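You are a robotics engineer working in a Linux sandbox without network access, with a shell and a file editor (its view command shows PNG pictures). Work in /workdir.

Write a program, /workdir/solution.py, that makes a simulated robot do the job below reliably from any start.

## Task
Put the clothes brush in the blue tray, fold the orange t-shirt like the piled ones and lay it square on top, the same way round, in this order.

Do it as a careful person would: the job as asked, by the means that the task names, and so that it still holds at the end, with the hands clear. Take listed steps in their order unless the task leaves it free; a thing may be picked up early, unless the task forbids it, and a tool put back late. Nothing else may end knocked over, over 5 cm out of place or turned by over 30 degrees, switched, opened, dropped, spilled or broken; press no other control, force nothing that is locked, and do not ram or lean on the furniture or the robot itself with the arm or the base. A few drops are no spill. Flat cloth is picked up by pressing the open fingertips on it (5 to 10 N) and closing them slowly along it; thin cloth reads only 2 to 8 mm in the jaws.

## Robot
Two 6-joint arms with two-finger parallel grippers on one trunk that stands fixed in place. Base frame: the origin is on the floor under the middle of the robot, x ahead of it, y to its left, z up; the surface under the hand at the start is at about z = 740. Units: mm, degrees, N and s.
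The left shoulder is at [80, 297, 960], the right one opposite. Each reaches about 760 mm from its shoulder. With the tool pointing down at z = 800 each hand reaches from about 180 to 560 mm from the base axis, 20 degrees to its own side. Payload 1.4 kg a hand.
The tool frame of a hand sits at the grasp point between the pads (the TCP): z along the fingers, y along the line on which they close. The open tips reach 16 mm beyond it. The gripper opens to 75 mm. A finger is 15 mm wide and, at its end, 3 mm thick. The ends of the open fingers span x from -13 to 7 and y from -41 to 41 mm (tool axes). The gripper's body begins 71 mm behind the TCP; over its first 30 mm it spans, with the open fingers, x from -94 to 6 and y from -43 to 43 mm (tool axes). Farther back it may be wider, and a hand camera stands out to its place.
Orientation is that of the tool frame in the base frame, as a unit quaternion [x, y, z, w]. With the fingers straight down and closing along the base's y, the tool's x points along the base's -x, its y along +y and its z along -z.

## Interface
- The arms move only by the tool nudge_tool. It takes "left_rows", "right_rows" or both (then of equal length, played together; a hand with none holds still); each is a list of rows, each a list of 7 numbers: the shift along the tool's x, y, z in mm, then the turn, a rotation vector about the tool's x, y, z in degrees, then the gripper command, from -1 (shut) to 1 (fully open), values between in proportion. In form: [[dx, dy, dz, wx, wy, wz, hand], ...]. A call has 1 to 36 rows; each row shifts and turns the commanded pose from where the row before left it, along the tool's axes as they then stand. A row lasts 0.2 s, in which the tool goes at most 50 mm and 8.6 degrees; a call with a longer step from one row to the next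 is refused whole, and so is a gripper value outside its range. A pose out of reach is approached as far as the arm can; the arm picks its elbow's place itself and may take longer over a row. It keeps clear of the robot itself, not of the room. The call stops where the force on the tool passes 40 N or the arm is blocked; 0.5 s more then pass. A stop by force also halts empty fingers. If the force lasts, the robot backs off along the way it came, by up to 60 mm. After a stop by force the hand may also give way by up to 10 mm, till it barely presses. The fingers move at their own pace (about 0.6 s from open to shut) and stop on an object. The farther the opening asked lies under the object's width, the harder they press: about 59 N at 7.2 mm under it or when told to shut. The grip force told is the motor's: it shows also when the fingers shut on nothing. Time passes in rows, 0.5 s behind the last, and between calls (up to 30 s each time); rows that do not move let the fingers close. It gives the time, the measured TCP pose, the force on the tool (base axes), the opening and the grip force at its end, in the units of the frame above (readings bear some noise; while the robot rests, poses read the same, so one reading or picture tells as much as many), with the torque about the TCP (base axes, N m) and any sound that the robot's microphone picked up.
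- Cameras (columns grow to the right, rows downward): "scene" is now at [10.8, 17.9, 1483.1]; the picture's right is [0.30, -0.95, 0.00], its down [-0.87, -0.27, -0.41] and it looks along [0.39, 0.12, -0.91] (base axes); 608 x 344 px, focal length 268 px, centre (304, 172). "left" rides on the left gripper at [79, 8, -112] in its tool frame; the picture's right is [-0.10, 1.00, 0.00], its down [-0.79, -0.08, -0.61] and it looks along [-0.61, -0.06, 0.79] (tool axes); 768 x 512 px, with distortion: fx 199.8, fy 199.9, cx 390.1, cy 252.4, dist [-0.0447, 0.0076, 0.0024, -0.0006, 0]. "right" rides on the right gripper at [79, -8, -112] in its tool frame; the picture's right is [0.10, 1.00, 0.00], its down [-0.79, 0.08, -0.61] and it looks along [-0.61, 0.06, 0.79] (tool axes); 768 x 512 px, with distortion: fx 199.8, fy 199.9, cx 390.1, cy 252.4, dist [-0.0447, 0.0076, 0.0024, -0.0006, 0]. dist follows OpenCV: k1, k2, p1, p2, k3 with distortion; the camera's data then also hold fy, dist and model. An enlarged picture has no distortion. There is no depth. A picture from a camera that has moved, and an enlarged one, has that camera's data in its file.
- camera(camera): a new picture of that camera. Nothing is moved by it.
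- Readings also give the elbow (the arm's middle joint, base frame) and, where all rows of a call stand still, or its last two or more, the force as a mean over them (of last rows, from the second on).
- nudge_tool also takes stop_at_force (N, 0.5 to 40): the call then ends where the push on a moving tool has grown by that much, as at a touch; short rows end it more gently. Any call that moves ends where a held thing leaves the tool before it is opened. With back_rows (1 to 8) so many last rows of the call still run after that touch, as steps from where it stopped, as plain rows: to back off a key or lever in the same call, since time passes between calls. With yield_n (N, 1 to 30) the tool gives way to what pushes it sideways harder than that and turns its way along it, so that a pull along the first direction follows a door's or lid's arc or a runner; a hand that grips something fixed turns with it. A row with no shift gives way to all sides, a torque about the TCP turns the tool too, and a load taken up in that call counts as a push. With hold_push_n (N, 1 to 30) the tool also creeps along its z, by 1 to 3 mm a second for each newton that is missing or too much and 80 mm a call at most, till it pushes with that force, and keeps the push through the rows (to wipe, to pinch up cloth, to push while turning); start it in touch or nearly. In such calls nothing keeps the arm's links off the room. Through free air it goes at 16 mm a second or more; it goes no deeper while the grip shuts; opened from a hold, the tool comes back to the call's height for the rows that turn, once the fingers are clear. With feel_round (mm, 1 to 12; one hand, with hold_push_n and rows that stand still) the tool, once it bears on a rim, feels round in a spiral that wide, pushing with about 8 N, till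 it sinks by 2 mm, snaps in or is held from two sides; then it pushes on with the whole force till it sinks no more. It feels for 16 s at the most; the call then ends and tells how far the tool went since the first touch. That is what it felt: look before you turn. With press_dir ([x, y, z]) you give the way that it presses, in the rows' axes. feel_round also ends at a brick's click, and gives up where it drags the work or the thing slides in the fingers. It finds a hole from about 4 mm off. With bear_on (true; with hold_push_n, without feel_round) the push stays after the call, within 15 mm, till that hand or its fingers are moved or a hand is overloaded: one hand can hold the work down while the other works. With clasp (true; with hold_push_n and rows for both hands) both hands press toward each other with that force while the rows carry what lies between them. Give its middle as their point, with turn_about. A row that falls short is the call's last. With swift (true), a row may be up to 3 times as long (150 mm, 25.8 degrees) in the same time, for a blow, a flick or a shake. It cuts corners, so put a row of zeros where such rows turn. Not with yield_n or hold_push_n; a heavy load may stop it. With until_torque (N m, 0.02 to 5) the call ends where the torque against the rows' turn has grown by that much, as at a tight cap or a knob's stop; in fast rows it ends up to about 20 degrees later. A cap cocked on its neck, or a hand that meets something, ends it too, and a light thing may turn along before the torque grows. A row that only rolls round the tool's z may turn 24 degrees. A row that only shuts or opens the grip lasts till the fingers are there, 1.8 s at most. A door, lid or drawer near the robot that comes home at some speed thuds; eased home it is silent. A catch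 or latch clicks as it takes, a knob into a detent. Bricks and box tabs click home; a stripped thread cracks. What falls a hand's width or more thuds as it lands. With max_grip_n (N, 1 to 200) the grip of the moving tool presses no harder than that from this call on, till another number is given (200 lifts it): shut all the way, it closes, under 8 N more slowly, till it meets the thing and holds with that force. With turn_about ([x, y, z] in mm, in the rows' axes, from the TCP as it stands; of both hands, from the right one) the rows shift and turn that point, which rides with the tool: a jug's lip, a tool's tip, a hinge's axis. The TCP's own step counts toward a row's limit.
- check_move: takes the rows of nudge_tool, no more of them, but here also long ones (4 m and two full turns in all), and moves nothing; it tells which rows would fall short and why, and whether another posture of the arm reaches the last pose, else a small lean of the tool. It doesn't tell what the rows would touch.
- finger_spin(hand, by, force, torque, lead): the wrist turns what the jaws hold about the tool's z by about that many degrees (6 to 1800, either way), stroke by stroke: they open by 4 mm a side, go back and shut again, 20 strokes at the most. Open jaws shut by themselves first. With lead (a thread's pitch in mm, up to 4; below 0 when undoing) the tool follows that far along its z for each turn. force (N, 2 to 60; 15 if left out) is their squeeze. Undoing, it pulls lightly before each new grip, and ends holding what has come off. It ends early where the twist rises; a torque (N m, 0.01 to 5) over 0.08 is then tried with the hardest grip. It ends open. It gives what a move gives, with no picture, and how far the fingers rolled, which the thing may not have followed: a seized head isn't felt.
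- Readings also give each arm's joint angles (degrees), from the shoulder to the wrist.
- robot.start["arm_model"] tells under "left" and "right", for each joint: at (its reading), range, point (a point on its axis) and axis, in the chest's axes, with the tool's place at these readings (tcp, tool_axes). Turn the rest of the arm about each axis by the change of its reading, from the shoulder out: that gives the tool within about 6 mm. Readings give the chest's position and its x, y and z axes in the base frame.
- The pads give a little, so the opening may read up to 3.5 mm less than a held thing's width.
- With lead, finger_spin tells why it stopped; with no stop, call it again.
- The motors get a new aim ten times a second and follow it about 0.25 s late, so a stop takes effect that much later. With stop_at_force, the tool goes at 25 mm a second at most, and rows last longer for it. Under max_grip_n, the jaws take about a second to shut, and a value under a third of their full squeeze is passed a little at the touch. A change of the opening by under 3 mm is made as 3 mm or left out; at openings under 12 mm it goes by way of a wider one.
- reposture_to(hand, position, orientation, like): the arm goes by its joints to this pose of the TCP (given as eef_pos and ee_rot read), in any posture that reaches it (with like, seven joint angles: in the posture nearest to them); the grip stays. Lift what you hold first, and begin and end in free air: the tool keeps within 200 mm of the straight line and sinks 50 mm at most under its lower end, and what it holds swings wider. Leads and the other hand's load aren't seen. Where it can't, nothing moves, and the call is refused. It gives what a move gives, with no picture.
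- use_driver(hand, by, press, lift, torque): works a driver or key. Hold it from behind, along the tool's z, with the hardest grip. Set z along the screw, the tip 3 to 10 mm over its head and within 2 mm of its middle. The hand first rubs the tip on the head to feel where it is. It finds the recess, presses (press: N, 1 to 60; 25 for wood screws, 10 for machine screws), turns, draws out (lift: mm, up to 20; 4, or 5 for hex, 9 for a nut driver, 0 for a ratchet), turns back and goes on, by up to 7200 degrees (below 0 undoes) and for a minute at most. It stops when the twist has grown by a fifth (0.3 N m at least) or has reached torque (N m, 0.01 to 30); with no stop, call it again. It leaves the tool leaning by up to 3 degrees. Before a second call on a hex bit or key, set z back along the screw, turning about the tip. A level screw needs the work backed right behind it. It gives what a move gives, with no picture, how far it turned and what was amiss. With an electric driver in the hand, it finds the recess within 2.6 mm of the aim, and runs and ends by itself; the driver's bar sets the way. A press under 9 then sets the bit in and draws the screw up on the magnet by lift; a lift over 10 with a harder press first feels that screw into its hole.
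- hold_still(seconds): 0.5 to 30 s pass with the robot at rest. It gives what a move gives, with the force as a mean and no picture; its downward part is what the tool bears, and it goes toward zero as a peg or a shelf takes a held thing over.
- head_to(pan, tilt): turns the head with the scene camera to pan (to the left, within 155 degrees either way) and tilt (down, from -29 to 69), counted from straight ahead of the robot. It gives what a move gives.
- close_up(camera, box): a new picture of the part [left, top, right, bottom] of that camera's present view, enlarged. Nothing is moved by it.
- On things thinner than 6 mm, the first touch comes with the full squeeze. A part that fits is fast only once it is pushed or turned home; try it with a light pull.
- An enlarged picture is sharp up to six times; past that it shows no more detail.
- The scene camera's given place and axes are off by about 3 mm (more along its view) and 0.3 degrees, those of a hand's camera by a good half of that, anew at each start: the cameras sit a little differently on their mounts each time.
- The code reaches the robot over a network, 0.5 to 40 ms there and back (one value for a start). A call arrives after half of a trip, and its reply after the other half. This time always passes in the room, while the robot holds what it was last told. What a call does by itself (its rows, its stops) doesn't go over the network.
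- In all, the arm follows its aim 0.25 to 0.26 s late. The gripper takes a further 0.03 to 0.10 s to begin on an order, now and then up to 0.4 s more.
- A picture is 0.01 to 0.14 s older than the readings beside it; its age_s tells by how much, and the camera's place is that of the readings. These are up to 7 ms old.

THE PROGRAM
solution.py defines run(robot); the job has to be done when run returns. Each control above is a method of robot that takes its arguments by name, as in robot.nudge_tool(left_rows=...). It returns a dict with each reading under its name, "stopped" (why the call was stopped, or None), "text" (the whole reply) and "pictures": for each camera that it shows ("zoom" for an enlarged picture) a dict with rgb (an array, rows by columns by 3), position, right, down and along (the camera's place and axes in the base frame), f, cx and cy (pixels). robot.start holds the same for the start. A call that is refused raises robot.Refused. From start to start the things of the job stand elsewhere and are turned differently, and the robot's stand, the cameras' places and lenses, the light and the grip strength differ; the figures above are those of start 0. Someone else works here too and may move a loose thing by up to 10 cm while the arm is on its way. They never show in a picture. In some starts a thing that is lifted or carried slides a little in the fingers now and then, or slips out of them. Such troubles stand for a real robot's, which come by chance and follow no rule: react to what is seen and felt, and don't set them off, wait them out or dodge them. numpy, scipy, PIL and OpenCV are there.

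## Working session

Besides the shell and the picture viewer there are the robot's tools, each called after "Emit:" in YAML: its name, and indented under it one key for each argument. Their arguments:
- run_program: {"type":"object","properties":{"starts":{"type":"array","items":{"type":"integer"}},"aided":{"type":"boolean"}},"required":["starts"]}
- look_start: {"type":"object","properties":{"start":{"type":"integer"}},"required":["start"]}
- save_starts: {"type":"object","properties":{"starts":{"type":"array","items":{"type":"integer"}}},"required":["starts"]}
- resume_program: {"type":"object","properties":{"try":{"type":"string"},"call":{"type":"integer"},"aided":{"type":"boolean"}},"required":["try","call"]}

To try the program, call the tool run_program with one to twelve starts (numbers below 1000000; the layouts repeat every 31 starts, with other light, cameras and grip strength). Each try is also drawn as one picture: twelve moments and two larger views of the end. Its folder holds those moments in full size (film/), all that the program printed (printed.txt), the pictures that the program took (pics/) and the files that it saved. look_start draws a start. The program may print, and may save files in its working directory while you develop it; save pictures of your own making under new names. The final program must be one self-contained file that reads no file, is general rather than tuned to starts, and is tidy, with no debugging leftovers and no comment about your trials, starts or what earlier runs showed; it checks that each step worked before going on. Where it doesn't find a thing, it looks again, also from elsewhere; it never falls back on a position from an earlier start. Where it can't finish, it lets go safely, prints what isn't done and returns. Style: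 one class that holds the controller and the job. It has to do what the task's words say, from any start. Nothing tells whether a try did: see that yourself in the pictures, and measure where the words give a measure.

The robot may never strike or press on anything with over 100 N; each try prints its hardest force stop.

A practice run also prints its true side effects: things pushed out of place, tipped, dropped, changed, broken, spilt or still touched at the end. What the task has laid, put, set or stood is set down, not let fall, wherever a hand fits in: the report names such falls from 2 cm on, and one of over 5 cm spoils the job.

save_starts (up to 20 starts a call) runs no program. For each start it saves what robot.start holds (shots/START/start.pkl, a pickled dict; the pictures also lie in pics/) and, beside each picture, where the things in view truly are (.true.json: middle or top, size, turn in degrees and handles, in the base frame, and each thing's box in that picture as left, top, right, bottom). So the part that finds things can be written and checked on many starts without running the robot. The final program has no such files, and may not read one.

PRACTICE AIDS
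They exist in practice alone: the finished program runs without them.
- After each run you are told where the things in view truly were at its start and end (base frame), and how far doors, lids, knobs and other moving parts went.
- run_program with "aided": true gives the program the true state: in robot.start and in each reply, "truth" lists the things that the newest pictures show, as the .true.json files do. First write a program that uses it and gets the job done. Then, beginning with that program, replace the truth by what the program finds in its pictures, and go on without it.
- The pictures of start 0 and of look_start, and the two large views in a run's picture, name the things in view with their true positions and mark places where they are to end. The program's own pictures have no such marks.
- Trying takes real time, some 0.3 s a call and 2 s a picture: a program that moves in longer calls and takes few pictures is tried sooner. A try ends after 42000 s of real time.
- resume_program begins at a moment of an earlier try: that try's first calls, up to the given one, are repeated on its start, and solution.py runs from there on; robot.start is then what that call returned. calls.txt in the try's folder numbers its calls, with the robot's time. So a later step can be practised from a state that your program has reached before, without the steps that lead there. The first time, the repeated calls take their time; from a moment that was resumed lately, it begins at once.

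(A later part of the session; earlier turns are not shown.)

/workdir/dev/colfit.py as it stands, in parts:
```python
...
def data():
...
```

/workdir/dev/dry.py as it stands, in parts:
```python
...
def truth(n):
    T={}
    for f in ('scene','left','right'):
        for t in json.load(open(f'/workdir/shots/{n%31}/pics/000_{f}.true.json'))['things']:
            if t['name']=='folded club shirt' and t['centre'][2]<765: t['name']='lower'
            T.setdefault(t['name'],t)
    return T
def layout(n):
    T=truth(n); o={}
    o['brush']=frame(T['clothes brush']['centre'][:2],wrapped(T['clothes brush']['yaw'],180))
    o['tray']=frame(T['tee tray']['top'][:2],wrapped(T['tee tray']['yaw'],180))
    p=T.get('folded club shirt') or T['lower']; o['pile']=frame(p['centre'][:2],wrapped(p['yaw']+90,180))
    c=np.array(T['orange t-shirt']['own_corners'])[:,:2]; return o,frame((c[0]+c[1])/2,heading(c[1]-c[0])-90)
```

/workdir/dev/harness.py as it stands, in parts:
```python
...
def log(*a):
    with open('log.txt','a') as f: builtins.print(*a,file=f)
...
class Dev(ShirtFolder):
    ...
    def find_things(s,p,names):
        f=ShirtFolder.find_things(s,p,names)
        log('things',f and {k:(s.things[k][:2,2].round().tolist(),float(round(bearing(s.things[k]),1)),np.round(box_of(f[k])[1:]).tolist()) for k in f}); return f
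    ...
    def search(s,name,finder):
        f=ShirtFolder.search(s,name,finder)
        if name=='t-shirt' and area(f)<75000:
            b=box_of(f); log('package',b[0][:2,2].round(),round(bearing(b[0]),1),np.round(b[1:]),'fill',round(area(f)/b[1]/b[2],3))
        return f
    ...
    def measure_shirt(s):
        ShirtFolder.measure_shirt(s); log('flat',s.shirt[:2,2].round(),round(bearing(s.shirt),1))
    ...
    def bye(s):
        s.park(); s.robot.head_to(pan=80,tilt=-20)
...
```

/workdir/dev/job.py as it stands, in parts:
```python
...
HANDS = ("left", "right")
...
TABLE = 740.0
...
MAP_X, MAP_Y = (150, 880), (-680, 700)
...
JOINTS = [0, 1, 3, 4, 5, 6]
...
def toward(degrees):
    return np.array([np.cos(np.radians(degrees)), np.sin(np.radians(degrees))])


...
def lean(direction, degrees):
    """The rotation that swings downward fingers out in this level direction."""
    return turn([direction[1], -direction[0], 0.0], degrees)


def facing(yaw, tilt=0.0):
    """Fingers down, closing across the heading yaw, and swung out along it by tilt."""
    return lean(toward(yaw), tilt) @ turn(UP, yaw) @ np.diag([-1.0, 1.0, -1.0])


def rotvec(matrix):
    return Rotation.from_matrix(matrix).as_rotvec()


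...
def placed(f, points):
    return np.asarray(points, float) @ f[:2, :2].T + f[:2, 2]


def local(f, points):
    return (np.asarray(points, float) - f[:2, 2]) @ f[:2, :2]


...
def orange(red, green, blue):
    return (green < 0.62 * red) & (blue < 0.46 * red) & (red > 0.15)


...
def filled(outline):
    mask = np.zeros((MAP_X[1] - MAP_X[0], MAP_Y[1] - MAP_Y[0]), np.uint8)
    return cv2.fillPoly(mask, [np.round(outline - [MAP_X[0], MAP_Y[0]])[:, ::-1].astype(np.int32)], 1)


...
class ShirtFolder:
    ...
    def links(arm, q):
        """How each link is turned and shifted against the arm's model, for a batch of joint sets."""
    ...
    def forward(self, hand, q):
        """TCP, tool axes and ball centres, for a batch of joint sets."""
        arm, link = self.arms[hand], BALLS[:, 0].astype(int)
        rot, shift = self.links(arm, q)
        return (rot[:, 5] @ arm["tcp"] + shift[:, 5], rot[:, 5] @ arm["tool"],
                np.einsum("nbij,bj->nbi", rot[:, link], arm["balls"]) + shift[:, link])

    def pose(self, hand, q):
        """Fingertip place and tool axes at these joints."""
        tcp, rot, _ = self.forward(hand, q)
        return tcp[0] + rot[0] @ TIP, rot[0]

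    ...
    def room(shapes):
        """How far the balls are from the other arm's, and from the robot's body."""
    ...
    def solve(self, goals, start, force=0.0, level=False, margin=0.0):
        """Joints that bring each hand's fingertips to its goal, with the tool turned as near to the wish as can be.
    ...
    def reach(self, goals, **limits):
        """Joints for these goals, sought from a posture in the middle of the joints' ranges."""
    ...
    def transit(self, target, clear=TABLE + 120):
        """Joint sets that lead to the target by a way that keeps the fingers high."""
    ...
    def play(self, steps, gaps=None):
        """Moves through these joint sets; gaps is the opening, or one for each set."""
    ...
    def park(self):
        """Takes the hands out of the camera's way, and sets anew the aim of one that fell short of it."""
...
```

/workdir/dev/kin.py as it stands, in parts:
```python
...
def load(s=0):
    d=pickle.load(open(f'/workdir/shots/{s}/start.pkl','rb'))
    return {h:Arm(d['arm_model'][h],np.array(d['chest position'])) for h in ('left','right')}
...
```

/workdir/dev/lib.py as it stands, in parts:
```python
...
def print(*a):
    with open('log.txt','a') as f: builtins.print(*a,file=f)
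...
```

Emit:
run_program:
  starts: [622,639,641,634]

```text
start 622: the program ran to its end; ended at 112 s after 65 calls; force stops 0; side effects: none; picture: runs/045_start622/film.png
truly, at the start (base frame, mm): clothes brush middle [413.0, -230.0, 757.0], turned -29.0 degrees; tee tray top [602.0, -343.0, 744.0], turned -57.0 degrees; orange t-shirt middle [454.0, 90.0, 742.0], its own corners (two of the hem, then the upper outer ends) [[204.0, -105.0, 742.0], [185.0, 259.0, 743.0], [567.0, 371.0, 743.0], [595.0, -177.0, 743.0]], the middle of its top edge [678.0, 102.0, 742.0], 100% lying open; folded club shirt middle [304.0, -424.0, 771.0], turned -90.0 degrees; folded club shirt middle [301.0, -433.0, 750.0], turned -92.0 degrees; remote middle [249.0, -770.0, 749.0], turned -10.0 degrees; preamp middle [389.0, -780.0, 751.0], turned -98.0 degrees; paper tape roll middle [224.0, 410.0, 752.0], turned -90.0 degrees
truly, at the end (base frame, mm): clothes brush middle [603.0, -333.0, 761.0], turned -57.0 degrees; tee tray top [602.0, -343.0, 744.0], turned -57.0 degrees; orange t-shirt middle [493.0, 62.0, 747.0], its own corners (two of the hem, then the upper outer ends) [[249.0, 54.0, 755.0], [244.0, 78.0, 758.0], [611.0, -13.0, 752.0], [625.0, 120.0, 759.0]], the middle of its top edge [716.0, 62.0, 742.0], 50% lying open; folded club shirt middle [304.0, -424.0, 771.0], turned -90.0 degrees; folded club shirt middle [301.0, -433.0, 750.0], turned -92.0 degrees; paper tape roll middle [224.0, 410.0, 752.0], turned -90.0 degrees; remote middle [249.0, -770.0, 749.0], turned -10.0 degrees; preamp middle [389.0, -780.0, 751.0], turned -98.0 degrees; badge carton middle [614.0, -570.0, 770.0], turned -90.0 degrees; mailer left inner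 wall middle [306.0, -891.0, 741.0], turned to 0.0 degrees (shut 90.0, open 0.0); blue tray middle [602.0, -343.0, 751.0], turned -57.0 degrees; mailer left wall top middle [306.0, -925.0, 741.0], turned to 0.0 degrees (shut 90.0, open 0.0)
truly, parts that move: mailer left inner wall turns from 90 (shut) to 0 (open) degrees: 0 at the start, 0 to 0 on the way, 0 at the end; mailer left wall top turns from 90 (shut) to 0 (open) degrees: 0 at the start, 0 to 0 on the way, 0 at the end
Not done: fold the t-shirt; lay the t-shirt on the pile (dev).

start 639: the program ran to its end; ended at 154 s after 77 calls; force stops 0; side effects: none; picture: runs/045_start639/film.png
truly, at the start (base frame, mm): clothes brush middle [316.0, -86.0, 757.0], turned -172.0 degrees; tee tray top [542.0, -168.0, 744.0], turned -74.0 degrees; orange t-shirt middle [454.0, 240.0, 742.0], its own corners (two of the hem, then the upper outer ends) [[204.0, 45.0, 742.0], [185.0, 409.0, 743.0], [567.0, 521.0, 743.0], [595.0, -27.0, 743.0]], the middle of its top edge [678.0, 252.0, 742.0], 100% lying open; folded club shirt middle [306.0, -269.0, 771.0], turned -87.0 degrees; folded club shirt middle [305.0, -276.0, 750.0], turned -90.0 degrees; blue tray middle [542.0, -168.0, 751.0], turned -74.0 degrees; paper tape roll middle [224.0, 560.0, 752.0], turned -90.0 degrees
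truly, at the end (base frame, mm): clothes brush middle [551.0, -163.0, 761.0], turned 100.0 degrees; tee tray top [542.0, -168.0, 744.0], turned -74.0 degrees; orange t-shirt middle [501.0, 89.0, 749.0], its own corners (two of the hem, then the upper outer ends) [[246.0, 44.0, 755.0], [254.0, 168.0, 755.0], [600.0, 105.0, 768.0], [628.0, 98.0, 764.0]], the middle of its top edge [722.0, 77.0, 742.0], 57% lying open; remote middle [249.0, -620.0, 749.0], turned -10.0 degrees; paper tape roll middle [224.0, 560.0, 752.0], turned -90.0 degrees; preamp middle [389.0, -630.0, 751.0], turned -98.0 degrees; mailer left inner wall middle [306.0, -741.0, 741.0], turned to 0.0 degrees (shut 90.0, open 0.0); mailer left wall top middle [306.0, -775.0, 741.0], turned to 0.0 degrees (shut 90.0, open 0.0); mailer left outer wall middle [306.0, -810.0, 741.0], turned to -0.0 degrees (shut 90.0, open 0.0); mailer left front ear middle [217.0, -819.0, 741.0], turned to -0.0 degrees (shut 90.0, open 0.0); mailer left back ear middle [395.0, -819.0, 741.0], turned to 0.0 degrees (shut 90.0, open 0.0); folded club shirt middle [306.0, -269.0, 771.0], turned -87.0 degrees; folded club shirt middle [305.0, -276.0, 750.0], turned -90.0 degrees; badge carton middle [614.0, -420.0, 770.0], turned -90.0 degrees; mailer left lid wing middle [486.0, -830.0, 741.0], turned to 0.0 degrees (shut 90.0, open 0.0); mailer middle [306.0, -940.0, 741.0], turned -90.0 degrees
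truly, parts that move: mailer left inner wall turns from 90 (shut) to 0 (open) degrees: 0 at the start, 0 to 0 on the way, 0 at the end; mailer left wall top turns from 90 (shut) to 0 (open) degrees: 0 at the start, 0 to 0 on the way, 0 at the end; mailer left outer wall turns from 90 (shut) to 0 (open) degrees: -0 at the start, -0 to -0 on the way, -0 at the end; mailer left front ear turns from 90 (shut) to 0 (open) degrees: -0 at the start, -0 to -0 on the way, -0 at the end; mailer left back ear turns from 90 (shut) to 0 (open) degrees: 0 at the start, 0 to 0 on the way, 0 at the end; mailer left lid wing turns from 90 (shut) to 0 (open) degrees: 0 at the start, 0 to 0 on the way, 0 at the end; mailer back wall turns from 90 (shut) to 0 (open) degrees: -0 at the start, -0 to -0 on the way, -0 at the end
Not done: fold the t-shirt; lay the t-shirt on the pile (dev).

start 641: the program ran to its end; ended at 129 s after 69 calls; force stops 0; side effects: none; picture: runs/045_start641/film.png
truly, at the start (base frame, mm): clothes brush middle [333.0, -129.0, 757.0], turned -9.0 degrees; tee tray top [589.0, -308.0, 744.0], turned -95.0 degrees; orange t-shirt middle [504.0, 190.0, 742.0], its own corners (two of the hem, then the upper outer ends) [[254.0, -5.0, 742.0], [235.0, 359.0, 743.0], [617.0, 471.0, 743.0], [645.0, -77.0, 743.0]], the middle of its top edge [728.0, 202.0, 742.0], 100% lying open; folded club shirt middle [370.0, -341.0, 771.0], turned -94.0 degrees; folded club shirt middle [367.0, -352.0, 750.0], turned -97.0 degrees; blue tray middle [589.0, -308.0, 751.0], turned -95.0 degrees; paper tape roll middle [274.0, 510.0, 752.0], turned -90.0 degrees
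truly, at the end (base frame, mm): clothes brush middle [594.0, -304.0, 761.0], turned -93.0 degrees; tee tray top [589.0, -308.0, 744.0], turned -95.0 degrees; orange t-shirt middle [504.0, 71.0, 747.0], its own corners (two of the hem, then the upper outer ends) [[260.0, 46.0, 754.0], [269.0, 80.0, 762.0], [628.0, 34.0, 758.0], [619.0, 106.0, 753.0]], the middle of its top edge [724.0, 70.0, 742.0], 53% lying open; paper tape roll middle [274.0, 510.0, 752.0], turned -90.0 degrees; remote middle [299.0, -670.0, 749.0], turned -10.0 degrees; preamp middle [439.0, -680.0, 751.0], turned -98.0 degrees; folded club shirt middle [370.0, -341.0, 771.0], turned -94.0 degrees; folded club shirt middle [367.0, -352.0, 750.0], turned -97.0 degrees; mailer left inner wall middle [356.0, -791.0, 741.0], turned to 0.0 degrees (shut 90.0, open 0.0); mailer left wall top middle [356.0, -825.0, 741.0], turned to 0.0 degrees (shut 90.0, open 0.0); mailer left outer wall middle [356.0, -860.0, 741.0], turned to -0.0 degrees (shut 90.0, open 0.0); mailer left front ear middle [267.0, -869.0, 741.0], turned to -0.0 degrees (shut 90.0, open 0.0); badge carton middle [664.0, -470.0, 770.0], turned -90.0 degrees; blue tray middle [589.0, -308.0, 751.0], turned -95.0 degrees; mailer left lid wing middle [536.0, -880.0, 741.0], turned to 0.0 degrees (shut 90.0, open 0.0)
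truly, parts that move: mailer left inner wall turns from 90 (shut) to 0 (open) degrees: 0 at the start, 0 to 0 on the way, 0 at the end; mailer left outer wall turns from 90 (shut) to 0 (open) degrees: -0 at the start, -0 to -0 on the way, -0 at the end; mailer left front ear turns from 90 (shut) to 0 (open) degrees: -0 at the start, -0 to -0 on the way, -0 at the end; mailer left back ear turns from 90 (shut) to 0 (open) degrees: 0 at the start, 0 to 0 on the way, 0 at the end; mailer left lid wing turns from 90 (shut) to 0 (open) degrees: 0 at the start, 0 to 0 on the way, 0 at the end; mailer left wall top turns from 90 (shut) to 0 (open) degrees: 0 at the start, 0 to 0 on the way, 0 at the end
Not done: fold the t-shirt; lay the t-shirt on the pile (dev).

start 634: the program ran to its end; ended at 137 s after 69 calls; force stops 0; side effects: none; picture: runs/045_start634/film.png
truly, at the start (base frame, mm): clothes brush middle [355.0, 24.0, 757.0], turned 30.0 degrees; tee tray top [627.0, -171.0, 744.0], turned -95.0 degrees; orange t-shirt middle [539.0, 275.0, 742.0], its own corners (two of the hem, then the upper outer ends) [[290.0, 78.0, 742.0], [269.0, 443.0, 743.0], [650.0, 557.0, 743.0], [681.0, 9.0, 743.0]], the middle of its top edge [763.0, 288.0, 742.0], 100% lying open; folded club shirt middle [415.0, -218.0, 771.0], turned -90.0 degrees; folded club shirt middle [413.0, -227.0, 750.0], turned -92.0 degrees; paper tape roll middle [324.0, 610.0, 752.0], turned -90.0 degrees; blue tray middle [627.0, -171.0, 751.0], turned -95.0 degrees
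truly, at the end (base frame, mm): clothes brush middle [617.0, -177.0, 761.0], turned -98.0 degrees; tee tray top [627.0, -171.0, 744.0], turned -96.0 degrees; orange t-shirt middle [515.0, 79.0, 746.0], its own corners (two of the hem, then the upper outer ends) [[272.0, 52.0, 750.0], [270.0, 102.0, 758.0], [624.0, 33.0, 754.0], [631.0, 118.0, 757.0]], the middle of its top edge [737.0, 86.0, 742.0], 54% lying open; remote middle [349.0, -570.0, 749.0], turned -10.0 degrees; paper tape roll middle [324.0, 610.0, 752.0], turned -90.0 degrees; preamp middle [489.0, -580.0, 751.0], turned -98.0 degrees; mailer left inner wall middle [406.0, -691.0, 741.0], turned to 0.0 degrees (shut 90.0, open 0.0); mailer left wall top middle [406.0, -725.0, 741.0], turned to 0.0 degrees (shut 90.0, open 0.0); mailer left front ear middle [317.0, -769.0, 741.0], turned to -0.0 degrees (shut 90.0, open 0.0); mailer left outer wall middle [406.0, -760.0, 741.0], turned to -0.0 degrees (shut 90.0, open 0.0); mailer left back ear middle [495.0, -769.0, 741.0], turned to 0.0 degrees (shut 90.0, open 0.0); folded club shirt middle [415.0, -218.0, 771.0], turned -90.0 degrees; folded club shirt middle [413.0, -227.0, 750.0], turned -92.0 degrees; mailer front wall middle [316.0, -890.0, 741.0], turned to 0.0 degrees (shut 90.0, open 0.0); mailer middle [406.0, -890.0, 741.0], turned -90.0 degrees; mailer left lid wing middle [586.0, -780.0, 741.0], turned to 0.0 degrees (shut 90.0, open 0.0)
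truly, parts that move: mailer left inner wall turns from 90 (shut) to 0 (open) degrees: 0 at the start, 0 to 0 on the way, 0 at the end; mailer left wall top turns from 90 (shut) to 0 (open) degrees: 0 at the start, 0 to 0 on the way, 0 at the end; mailer left outer wall turns from 90 (shut) to 0 (open) degrees: -0 at the start, -0 to -0 on the way, -0 at the end; mailer left back ear turns from 90 (shut) to 0 (open) degrees: 0 at the start, 0 to 0 on the way, 0 at the end; mailer left lid wing turns from 90 (shut) to 0 (open) degrees: 0 at the start, 0 to 0 on the way, 0 at the end; mailer back wall turns from 90 (shut) to 0 (open) degrees: -0 at the start, -0 to -0 on the way, -0 at the end; mailer left front ear turns from 90 (shut) to 0 (open) degrees: -0 at the start, -0 to -0 on the way, -0 at the end; mailer front wall turns from 90 (shut) to 0 (open) degrees: 0 at the start, 0 to 0 on the way, 0 at the end
Not done: fold the t-shirt; lay the t-shirt on the pile (dev).
```

```bash
cd /workdir/dev; python - <<'EOF'
import cv2,glob,numpy as np
rows=[]
for s in (622,639,641,634):
    fs=sorted(glob.glob(f'/workdir/runs/045_start{s}/f[0-9]*.png')); print(s,len(fs))
    r=[cv2.resize(cv2.imread(f),None,fx=.8,fy=.8,interpolation=cv2.INTER_AREA) for f in fs][-4:]
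    rows.append(np.hstack(r))
cv2.imwrite('t.png',np.vstack([np.hstack(rows[:2]),np.hstack(rows[2:])]))
EOF
```

```text
622 4
639 4
641 4
634 4
```

View /workdir/dev/t.png

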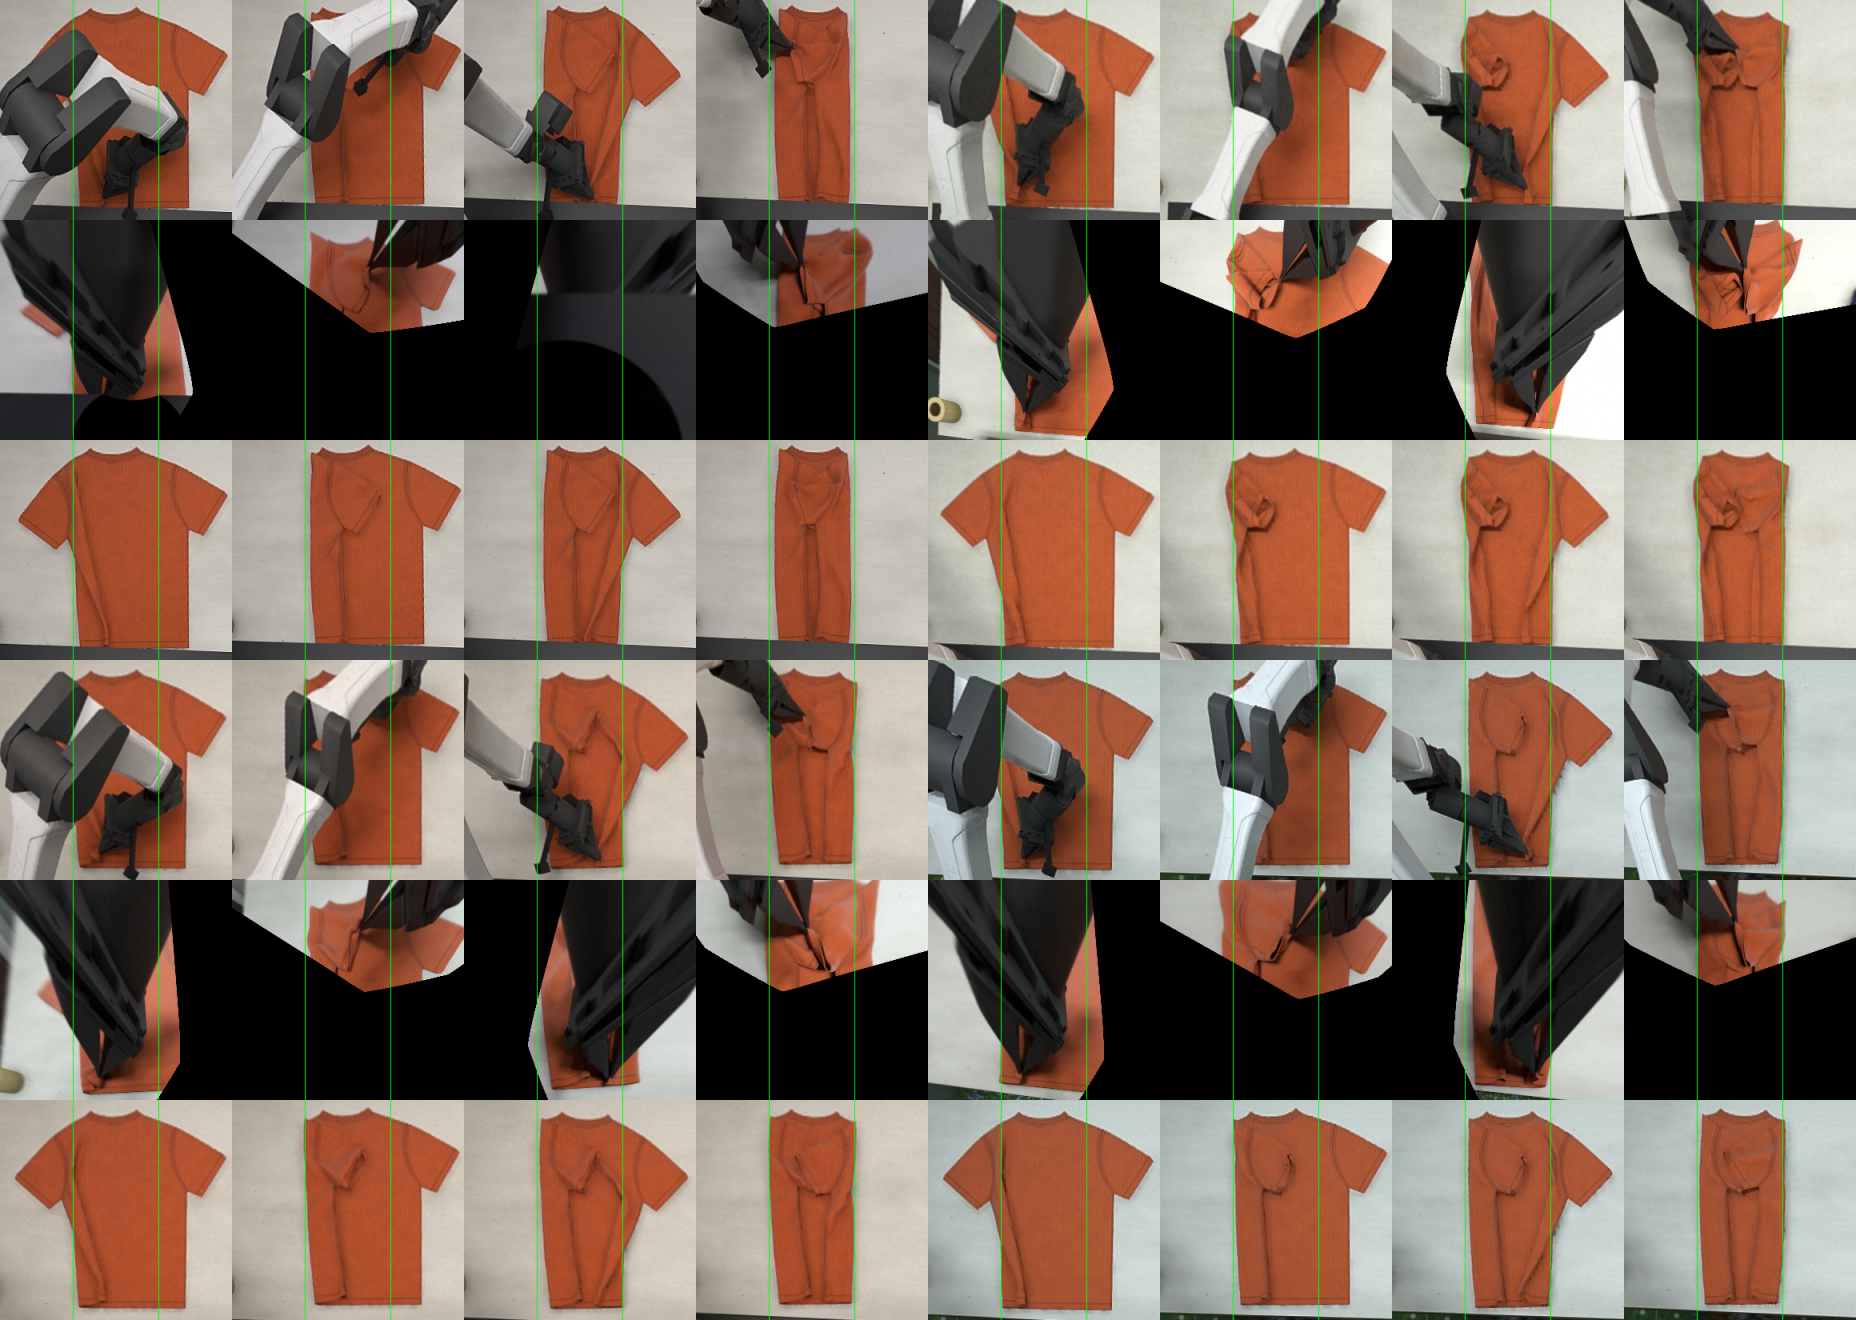

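```bash
cd /workdir/dev; python - <<'EOF'
import cv2,glob,numpy as np
rows=[]
for s in (622,639,641):
    fs=sorted(glob.glob(f'/workdir/runs/045_start{s}/h[0-9]*.png'))[:4]; g=sorted(glob.glob(f'/workdir/runs/045_start{s}/f[0-9]*.png'))
    r=[cv2.imread(f) for f in fs]+[cv2.resize(cv2.imread(g[1])[550:700,50:200],(242,242),interpolation=cv2.INTER_CUBIC)]
    rows.append(np.hstack(r))
cv2.imwrite('t.png',np.vstack(rows))
EOF
cd ../runs; for s in 622 639 641; do echo == $s; sed '/MARK strip/q' 045_start$s/log.txt | sed -n '/MARK flat/,$p' | grep -E '^(sight)|gather' | sed -E 's/z\[[^]]*\]//g; s/F\[[^]]*\]//; s/^[0-9]+ \[[^]]*\] //; s/\. / /g; s/\.\]/]/g; s/, /,/g; s/  */ /g; s/\[ /[/g' | tr '\n' ';' | sed 's/sight left//g; s/gather | l/g/g; s/flip | l/f/g' | cut -c1-450; echo; done
```

```text
== 622
 [211 254] [-1 -7];g [212 244 745] w2.8; [498 329] [-2 -10];g [496 319 742] w2.8; [213 -77] [-1 5];g [210 -73 750] w2.2; [516 -122] [-3 8];g [515 -114 742] w2.0;

== 639
 [216 391] [-5 10];g [215 401 736] w0.1; [218 389] [2 10];g [224 401 736] w0.3; [221 388] [2 7];g [226 395 735] w3.8; [514 482] [-1 18];g [514 498 743] w1.7; [223 68] [-2 -23];g [220 48 740] w0.0; [226 69] [3 -10];g [229 57 740] w2.1; [524 18] [1 -24];g [528 -3 752] w2.9;

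== 641
 [262 345] [-3 -1];g [262 344 741] w2.5; [551 428] [3 6];g [554 434 745] w1.6; [267 21] [-9 -11];g [257 15 744] w3.9; [564 -49] [-5 -1];g [565 -54 749] w0.0; [563 -46] [-3 -3];g [564 -54 748] w3.0;
```

View /workdir/dev/t.png

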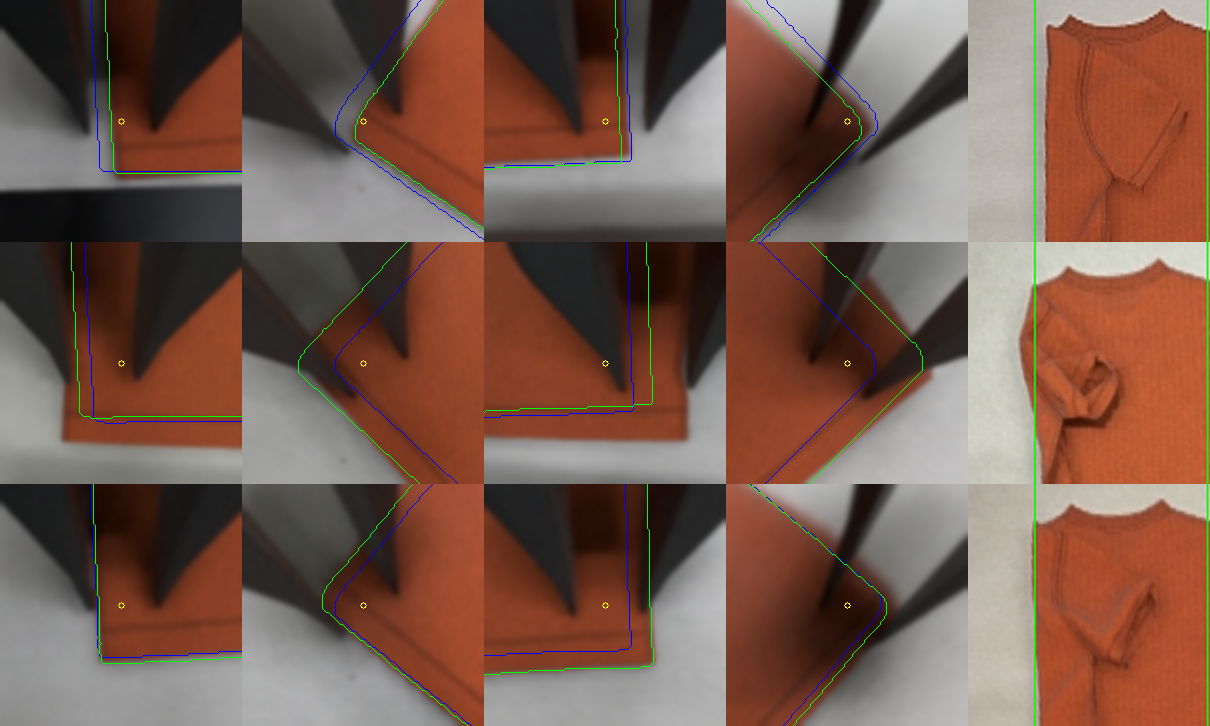

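```bash
cd /workdir/dev; cat > exp2.py <<'EOF'
import sys; sys.path.insert(0,'/workdir/dev')
from harness import *
def run(robot):
    c=Dev(robot); c.search('x',lambda p:c.find_things(p,('brush','tray','pile'))); c.measure_shirt()
    rng=np.random.default_rng(1); data=[]; F=c.shirt; mid=placed(F,[250,0])
    for hand in HANDS:
        n=0; tries=0
        while n<34 and tries<900:
            tries+=1
            p=np.array([rng.uniform(250,580),rng.uniform(-250,480) if hand=='left' else rng.uniform(-400,200),rng.uniform(850,1020)])
            yaw=rng.uniform(-110,110); R=lean(toward(rng.uniform(0,360)),rng.uniform(0,45))@facing(yaw)
            q=c.reach({hand:(p,R)}); t,r=c.pose(hand,q[hand])
            if np.linalg.norm(t-p)>3 or np.linalg.norm(rotvec(r@R.T))>0.15 or abs(q[hand][5])>1.9: continue
            if c.room({**{h:c.forward(h,c.joints[h])[2] for h in HANDS},hand:c.forward(hand,q[hand])[2]}).min()<15: continue
            cam=t+r@np.array([82,0,-128]); ax=r@np.array([-.61,0,.79]); d=c.outline[::20]; d=np.c_[d,np.full(len(d),742)]-cam; d/=np.linalg.norm(d,axis=1)[:,None]
            if np.mean(d@ax>0.62)<0.55: continue
            try: c.play(c.transit(q,TABLE+130)+[q]*2,75.)
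            except Setback as e: log('SB',e); continue
            pic=robot.camera(camera=hand)['pictures'][hand]; st=c.state
            data.append(dict(hand=hand,pic=pic,q=np.radians(np.array(st[hand+'_joint angles'])[JOINTS]),pos=st[hand+'_eef_pos'],rot=st[hand+'_ee_rot'],aim=q[hand])); n+=1
        c.park()
    strip=lambda d:{k:v for k,v in d.items() if k not in('pictures','truth')}
    pickle.dump(dict(data=data,outline=c.outline,shirt=c.shirt,things=c.things,start=strip(robot.start),scene=c.last),open('cal.pkl','wb')); c.bye()
EOF
cp exp2.py ../solution.py
```

```text
(no output)
```

Emit:
run_program:
  starts: [639,622,641]

```text
start 639: the program ran to its end; ended at 258 s after 146 calls; force stops 0; side effects: none; picture: runs/046_start639/film.png
truly, at the start (base frame, mm): clothes brush middle [316.0, -86.0, 757.0], turned -172.0 degrees; tee tray top [542.0, -168.0, 744.0], turned -74.0 degrees; orange t-shirt middle [454.0, 240.0, 742.0], its own corners (two of the hem, then the upper outer ends) [[204.0, 45.0, 742.0], [185.0, 409.0, 743.0], [567.0, 521.0, 743.0], [595.0, -27.0, 743.0]], the middle of its top edge [678.0, 252.0, 742.0], 100% lying open; folded club shirt middle [306.0, -269.0, 771.0], turned -87.0 degrees; folded club shirt middle [305.0, -276.0, 750.0], turned -90.0 degrees; blue tray middle [542.0, -168.0, 751.0], turned -74.0 degrees; paper tape roll middle [224.0, 560.0, 752.0], turned -90.0 degrees
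truly, at the end (base frame, mm): clothes brush middle [316.0, -86.0, 757.0], turned -172.0 degrees; tee tray top [542.0, -168.0, 744.0], turned -74.0 degrees; orange t-shirt middle [454.0, 240.0, 742.0], its own corners (two of the hem, then the upper outer ends) [[204.0, 45.0, 742.0], [185.0, 409.0, 743.0], [567.0, 521.0, 743.0], [595.0, -27.0, 743.0]], the middle of its top edge [678.0, 252.0, 742.0], 100% lying open; remote middle [249.0, -620.0, 749.0], turned -10.0 degrees; paper tape roll middle [224.0, 560.0, 752.0], turned -90.0 degrees; preamp middle [389.0, -630.0, 751.0], turned -98.0 degrees; mailer left inner wall middle [306.0, -741.0, 741.0], turned to 0.0 degrees (shut 90.0, open 0.0); mailer left wall top middle [306.0, -775.0, 741.0], turned to 0.0 degrees (shut 90.0, open 0.0); mailer left outer wall middle [306.0, -810.0, 741.0], turned to -0.0 degrees (shut 90.0, open 0.0); folded club shirt middle [306.0, -269.0, 771.0], turned -87.0 degrees; mailer left front ear middle [217.0, -819.0, 741.0], turned to -0.0 degrees (shut 90.0, open 0.0); mailer left back ear middle [395.0, -819.0, 741.0], turned to 0.0 degrees (shut 90.0, open 0.0); folded club shirt middle [305.0, -276.0, 750.0], turned -90.0 degrees; badge carton middle [614.0, -420.0, 770.0], turned -90.0 degrees; mailer left lid wing middle [486.0, -830.0, 741.0], turned to 0.0 degrees (shut 90.0, open 0.0); mailer middle [306.0, -940.0, 741.0], turned -90.0 degrees
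truly, parts that move: mailer left inner wall turns from 90 (shut) to 0 (open) degrees: 0 at the start, 0 to 0 on the way, 0 at the end; mailer left wall top turns from 90 (shut) to 0 (open) degrees: 0 at the start, 0 to 0 on the way, 0 at the end; mailer left outer wall turns from 90 (shut) to 0 (open) degrees: -0 at the start, -0 to -0 on the way, -0 at the end; mailer left front ear turns from 90 (shut) to 0 (open) degrees: -0 at the start, -0 to -0 on the way, -0 at the end; mailer left back ear turns from 90 (shut) to 0 (open) degrees: 0 at the start, 0 to 0 on the way, 0 at the end; mailer left lid wing turns from 90 (shut) to 0 (open) degrees: 0 at the start, 0 to 0 on the way, 0 at the end; mailer back wall turns from 90 (shut) to 0 (open) degrees: -0 at the start, -0 to -0 on the way, -0 at the end; mailer front wall turns from 90 (shut) to 0 (open) degrees: 0 at the start, 0 to 0 on the way, 0 at the end

start 622: the program ran to its end; ended at 265 s after 146 calls; force stops 0; side effects: none; picture: runs/046_start622/film.png
truly, at the start (base frame, mm): clothes brush middle [413.0, -230.0, 757.0], turned -29.0 degrees; tee tray top [602.0, -343.0, 744.0], turned -57.0 degrees; orange t-shirt middle [454.0, 90.0, 742.0], its own corners (two of the hem, then the upper outer ends) [[204.0, -105.0, 742.0], [185.0, 259.0, 743.0], [567.0, 371.0, 743.0], [595.0, -177.0, 743.0]], the middle of its top edge [678.0, 102.0, 742.0], 100% lying open; folded club shirt middle [304.0, -424.0, 771.0], turned -90.0 degrees; folded club shirt middle [301.0, -433.0, 750.0], turned -92.0 degrees; remote middle [249.0, -770.0, 749.0], turned -10.0 degrees; preamp middle [389.0, -780.0, 751.0], turned -98.0 degrees; paper tape roll middle [224.0, 410.0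, 752.0], turned -90.0 degrees
truly, at the end (base frame, mm): clothes brush middle [413.0, -230.0, 757.0], turned -29.0 degrees; tee tray top [602.0, -343.0, 744.0], turned -57.0 degrees; orange t-shirt middle [454.0, 90.0, 742.0], its own corners (two of the hem, then the upper outer ends) [[204.0, -105.0, 742.0], [185.0, 259.0, 743.0], [567.0, 371.0, 743.0], [595.0, -177.0, 743.0]], the middle of its top edge [678.0, 102.0, 742.0], 100% lying open; folded club shirt middle [304.0, -424.0, 771.0], turned -90.0 degrees; folded club shirt middle [301.0, -433.0, 750.0], turned -92.0 degrees; paper tape roll middle [224.0, 410.0, 752.0], turned -90.0 degrees; remote middle [249.0, -770.0, 749.0], turned -10.0 degrees; preamp middle [389.0, -780.0, 751.0], turned -98.0 degrees; badge carton middle [614.0, -570.0, 770.0], turned -90.0 degrees; mailer left inner wall middle [306.0, -891.0, 741.0], turned to 0.0 degrees (shut 90.0, open 0.0); blue tray middle [602.0, -343.0, 751.0], turned -57.0 degrees; mailer left wall top middle [306.0, -925.0, 741.0], turned to 0.0 degrees (shut 90.0, open 0.0)
truly, parts that move: mailer left inner wall turns from 90 (shut) to 0 (open) degrees: 0 at the start, 0 to 0 on the way, 0 at the end; mailer left wall top turns from 90 (shut) to 0 (open) degrees: 0 at the start, 0 to 0 on the way, 0 at the end; room door lever turns from 0 (shut) to 40 (open) degrees: -0 at the start, -0 to -0 on the way, -0 at the end

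start 641: the program ran to its end; ended at 256 s after 145 calls; force stops 0; side effects: none; picture: runs/046_start641/film.png
truly, at the start (base frame, mm): clothes brush middle [333.0, -129.0, 757.0], turned -9.0 degrees; tee tray top [589.0, -308.0, 744.0], turned -95.0 degrees; orange t-shirt middle [504.0, 190.0, 742.0], its own corners (two of the hem, then the upper outer ends) [[254.0, -5.0, 742.0], [235.0, 359.0, 743.0], [617.0, 471.0, 743.0], [645.0, -77.0, 743.0]], the middle of its top edge [728.0, 202.0, 742.0], 100% lying open; folded club shirt middle [370.0, -341.0, 771.0], turned -94.0 degrees; folded club shirt middle [367.0, -352.0, 750.0], turned -97.0 degrees; blue tray middle [589.0, -308.0, 751.0], turned -95.0 degrees; paper tape roll middle [274.0, 510.0, 752.0], turned -90.0 degrees
truly, at the end (base frame, mm): clothes brush middle [333.0, -129.0, 757.0], turned -9.0 degrees; tee tray top [589.0, -308.0, 744.0], turned -95.0 degrees; orange t-shirt middle [504.0, 190.0, 742.0], its own corners (two of the hem, then the upper outer ends) [[254.0, -5.0, 742.0], [235.0, 359.0, 743.0], [617.0, 471.0, 743.0], [645.0, -77.0, 743.0]], the middle of its top edge [728.0, 202.0, 742.0], 100% lying open; paper tape roll middle [274.0, 510.0, 752.0], turned -90.0 degrees; remote middle [299.0, -670.0, 749.0], turned -10.0 degrees; preamp middle [439.0, -680.0, 751.0], turned -98.0 degrees; folded club shirt middle [370.0, -341.0, 771.0], turned -94.0 degrees; folded club shirt middle [367.0, -352.0, 750.0], turned -97.0 degrees; mailer left inner wall middle [356.0, -791.0, 741.0], turned to 0.0 degrees (shut 90.0, open 0.0); mailer left wall top middle [356.0, -825.0, 741.0], turned to 0.0 degrees (shut 90.0, open 0.0); mailer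 left outer wall middle [356.0, -860.0, 741.0], turned to -0.0 degrees (shut 90.0, open 0.0); mailer left front ear middle [267.0, -869.0, 741.0], turned to -0.0 degrees (shut 90.0, open 0.0); mailer left back ear middle [445.0, -869.0, 741.0], turned to 0.0 degrees (shut 90.0, open 0.0); badge carton middle [664.0, -470.0, 770.0], turned -90.0 degrees; blue tray middle [589.0, -308.0, 751.0], turned -95.0 degrees
truly, parts that move: mailer left inner wall turns from 90 (shut) to 0 (open) degrees: 0 at the start, 0 to 0 on the way, 0 at the end; mailer left outer wall turns from 90 (shut) to 0 (open) degrees: -0 at the start, -0 to -0 on the way, -0 at the end; mailer left front ear turns from 90 (shut) to 0 (open) degrees: -0 at the start, -0 to -0 on the way, -0 at the end; mailer left back ear turns from 90 (shut) to 0 (open) degrees: 0 at the start, 0 to 0 on the way, 0 at the end; mailer left wall top turns from 90 (shut) to 0 (open) degrees: 0 at the start, 0 to 0 on the way, 0 at the end
```

```bash
cd /workdir/dev; cat > cal1.py <<'EOF'
import pickle,sys
from dry import *
from scipy.optimize import least_squares
from scipy.ndimage import map_coordinates
np.set_printoptions(linewidth=200,suppress=True,precision=1)
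def rays(p):
    im=cv2.GaussianBlur(p['rgb'].astype(np.float32),(0,0),.8); b=im.min(2); w=np.median(im[b>=np.percentile(b,80)],0); v=(im/w).transpose(2,0,1)
    o=cv2.morphologyEx(orange(*v).astype(np.uint8),cv2.MORPH_OPEN,np.ones((3,3))); tab=((v.min(0)>.35)&(v.min(0)>.7*v.max(0))).astype(np.uint8)
    e=(o-cv2.erode(o,np.ones((3,3))))&cv2.dilate(tab,np.ones((7,7)))
    px=np.argwhere(e)[::2,::-1].astype(np.float32)+.5
    K=np.array([[p['f'],0,p['cx']],[0,p.get('fy',p['f']),p['cy']],[0,0,1]])
    xy=cv2.undistortPointsIter(px[:,None],K,np.array(p['dist']),None,None,(3,30,1e-6))[:,0]
    return np.c_[xy,np.ones(len(xy))]
def sdf(o):
    m=filled(o); return cv2.GaussianBlur(cv2.distanceTransform(1-m,cv2.DIST_L2,5)-cv2.distanceTransform(m,cv2.DIST_L2,5),(0,0),1)
def hit(r,c,R):
    d=r@R.T; t=(743-c[2])/np.minimum(d[:,2],-1e-3); P=c[:2]+d[:,:2]*t[:,None]; return P,t*np.linalg.norm(d,axis=1)
def pnp(p,S,r):
    c0=np.array(p['position']); R0=np.array([p['right'],p['down'],p['along']]).T
    def res(x,rr):
        P,L=hit(rr,c0+x[:3],Rotation.from_rotvec(x[3:6]/200).as_matrix()@R0)
        return map_coordinates(S,(P-[MAP_X[0],MAP_Y[0]]).T,order=1,mode='nearest')/L*(c0[2]-743)/L*200+x[6],P
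    x=np.zeros(7)
    for lim in (25,12,5,2.5,1.5):
        e,P=res(x,r); k=(np.abs(e)<lim)&(P[:,0]>205)
        f=least_squares(lambda x:np.r_[res(x,r[k])[0],x*.02],x,loss='soft_l1',f_scale=lim/4,diff_step=None,x_scale=1.); x=f.x
    sd=np.sqrt(np.diag(np.linalg.inv(f.jac.T@f.jac)))
    return x,k.sum(),np.std(res(x,r[k])[0]),sd
if __name__=='__main__':
  for n in (639,622,641):
    C=pickle.load(open(f'/workdir/runs/046_start{n}/cal.pkl','rb')); o=C['outline']
    T=np.array(truth(n)['orange t-shirt']['own_corners'])[:,:2]; F=layout(n)[1]
    # affine correction of the scene outline to the true corners
    G=C['shirt']; l=local(G,o); seen=np.array([o[np.argmax(l@[-1,-1])],o[np.argmax(l[:,1])],o[np.argmin(l[:,1])],o[np.argmax(l@[-.4,1]-1e3*(l[:,0]>100))]])
    print(n,'seen-true',(seen-T[[0,2,3,1]]).round().tolist())
    S=sdf(o)
    for d in C['data']:
        d['rays']=rays(d['pic']); d['x'],d['n'],d['rms'],d['sd']=pnp(d['pic'],S,d['rays']); d['pic']={k:v for k,v in d['pic'].items() if k!='rgb'}
    print(' n',np.median([d['n'] for d in C['data']]),'rms',np.round(np.percentile([d['rms'] for d in C['data']],[50,90]),2),'sd',np.median([d['sd'] for d in C['data']],0))
    pickle.dump(C,open(f'tmp/cal{n}.pkl','wb'))
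EOF
python cal1.py; cat > cal2.py <<'EOF'
from cal1 import *
import matplotlib; matplotlib.use('Agg'); import matplotlib.pyplot as plt
EOF
python cal2.py
```

```text
639 seen-true [[6.0, 1.0], [-14.0, -2.0], [-5.0, -2.0], [9.0, -7.0]]
 n 280.0 rms [nan nan] sd [0.3 0.1 0.1 0.1 0.1 0.3 0.1]
622 seen-true [[-1.0, 6.0], [-13.0, 13.0], [-7.0, 2.0], [3.0, 6.0]]
 n 389.0 rms [0.5 0.6] sd [0.1 0.1 0.1 0.1 0.1 0.1 0.1]
641 seen-true [[2.0, 3.0], [-17.0, 0.0], [-11.0, -2.0], [2.0, -3.0]]
 n 413.0 rms [0.5 0.7] sd [0.1 0.1 0.1 0.1 0.1 0.1 0.1]
numpy/_core/_methods.py:222: RuntimeWarning: Degrees of freedom <= 0 for slice
  ret = _var(a, axis=axis, dtype=dtype, out=out, ddof=ddof,
numpy/_core/_methods.py:180: RuntimeWarning: invalid value encountered in divide
  arrmean = um.true_divide(arrmean, div, out=arrmean,
numpy/_core/_methods.py:214: RuntimeWarning: invalid value encountered in scalar divide
  ret = ret.dtype.type(ret / rcount)
Traceback (most recent call last):
  File "/workdir/dev/cal2.py", line 2, in <module>
    import matplotlib; matplotlib.use('Agg'); import matplotlib.pyplot as plt
    ^^^^^^^^^^^^^^^^^
ModuleNotFoundError: No module named 'matplotlib'
```

```bash
cd /workdir/dev; cat > cal2.py <<'EOF'
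from cal1 import *
def setup(n,hand):
    C=pickle.load(open(f'tmp/cal{n}.pkl','rb')); Rob.start=C['start']; c=D(); arm=c.arms[hand]; out=[]
    for d in C['data']:
        if d['hand']!=hand or not d['rms']<0.8 or d['n']<120 or d['sd'][:6].max()>1: continue
        q=d['q']; rot,shift=c.links(arm,q); cam=np.array(d['pic']['position'])
        ax=np.einsum('lij,lj->li',rot[0],arm['axes']); pt=np.einsum('lij,lj->li',rot[0],arm['points'])+shift[0]
        J=np.vstack([np.cross(ax,cam-pt).T,200*ax.T])*np.pi/180
        R=Rotation.from_quat(d['rot']).as_matrix(); tip=np.array(d['pos'])+R@TIP
        M=np.block([[R,0*R],[0*R,R]]); W=np.eye(6); W[:3,3:]=np.cross(np.eye(3),cam-[400,0,740]).T/200
        com=np.array(d['pos'])+R@[-15,0,-110]; tq=np.cross(ax,com-pt)[:,2]
        T=np.eye(6)[:3].copy(); T[:,3:]=np.cross(np.eye(3),tip-cam).T/200
        out.append(dict(q=q,J=J,M=M,W=W,x=d['x'][:6],tq=tq,T=T,tip=tip,lag=d['aim']-q,R=R))
    return out
def design(o,names):
    cols=[o['M']*.3,o['W']*.3]
    f=dict(off=np.ones(6),gain=o['q']-1,sin=np.sin(o['q']),cos=np.cos(o['q']),sin2=np.sin(2*o['q']),cos2=np.cos(2*o['q']),tq=o['tq']/100,sg=np.tanh(o['tq']/5),lag=np.tanh(o['lag']*300),lagl=np.degrees(o['lag']))
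    return np.hstack(cols+[o['J']*f[k] for k in names])
if __name__=='__main__':
  for n in (639,622,641):
    for hand in HANDS:
        O=setup(n,hand); y=np.concatenate([o['x'] for o in O]); print(n,hand,len(O),'tip err rms',np.sqrt(np.mean([(o['T']@o['x'])**2 for o in O],0)),'ang',np.sqrt(np.mean([o['x'][3:]**2 for o in O])*3).round(1)*57.3/200)
        s=''
        for names in (['off'],['off','gain'],['off','tq'],['off','sg'],['off','lag'],['off','sin','cos'],['off','sg','tq'],['off','sg','tq','gain'],['off','sg','tq','lag']):
            A=np.vstack([design(o,names) for o in O]); p=np.linalg.solve(A.T@A+.05*np.eye(A.shape[1]),A.T@y); r=(y-A@p).reshape(-1,6)
            s+=f" {'+'.join(names[1:])}:{np.sqrt(np.mean([np.sum((o['T']@e)**2) for o,e in zip(O,r)])):.1f}/{np.sqrt(np.mean(r[:,3:]**2)*3)*57.3/200:.2f}"
        print('   ',s)
EOF
python cal2.py
```

```text
639 left 26 tip err rms [22.2 14.6  8.2] ang 7.047899999999999
     :18.0/2.73 gain:17.0/2.85 tq:17.9/2.72 sg:17.9/2.77 lag:17.7/2.78 sin+cos:16.8/2.92 sg+tq:17.9/2.73 sg+tq+gain:17.0/2.63 sg+tq+lag:17.7/2.76
639 right 21 tip err rms [6.4 2.6 4.4] ang 3.8677499999999996
     :5.8/1.29 gain:5.1/1.27 tq:5.5/1.30 sg:5.6/1.30 lag:5.2/1.30 sin+cos:5.1/1.21 sg+tq:5.5/1.30 sg+tq+gain:5.1/1.23 sg+tq+lag:5.0/1.30
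622 left 31 tip err rms [10.   4.3  3.2] ang 2.83635
     :7.4/0.98 gain:7.0/1.05 tq:7.1/1.01 sg:7.3/1.02 lag:7.2/1.00 sin+cos:7.0/1.05 sg+tq:7.1/1.01 sg+tq+gain:7.0/1.05 sg+tq+lag:7.0/1.01
622 right 32 tip err rms [4.9 3.1 2.3] ang 2.0628
     :3.1/0.74 gain:3.1/0.71 tq:3.0/0.68 sg:3.0/0.71 lag:3.1/0.69 sin+cos:3.1/0.70 sg+tq:3.0/0.67 sg+tq+gain:3.1/0.64 sg+tq+lag:3.0/0.62
641 left 33 tip err rms [7.  8.6 9.6] ang 3.00825
     :10.4/1.51 gain:10.3/1.53 tq:10.4/1.49 sg:10.5/1.50 lag:9.9/1.56 sin+cos:10.2/1.53 sg+tq:10.4/1.49 sg+tq+gain:10.2/1.51 sg+tq+lag:9.8/1.54
641 right 29 tip err rms [2.1 1.  2.3] ang 1.4325
     :2.6/0.50 gain:2.6/0.48 tq:2.5/0.48 sg:2.6/0.49 lag:2.5/0.47 sin+cos:2.5/0.46 sg+tq:2.5/0.47 sg+tq+gain:2.5/0.43 sg+tq+lag:2.5/0.43
```

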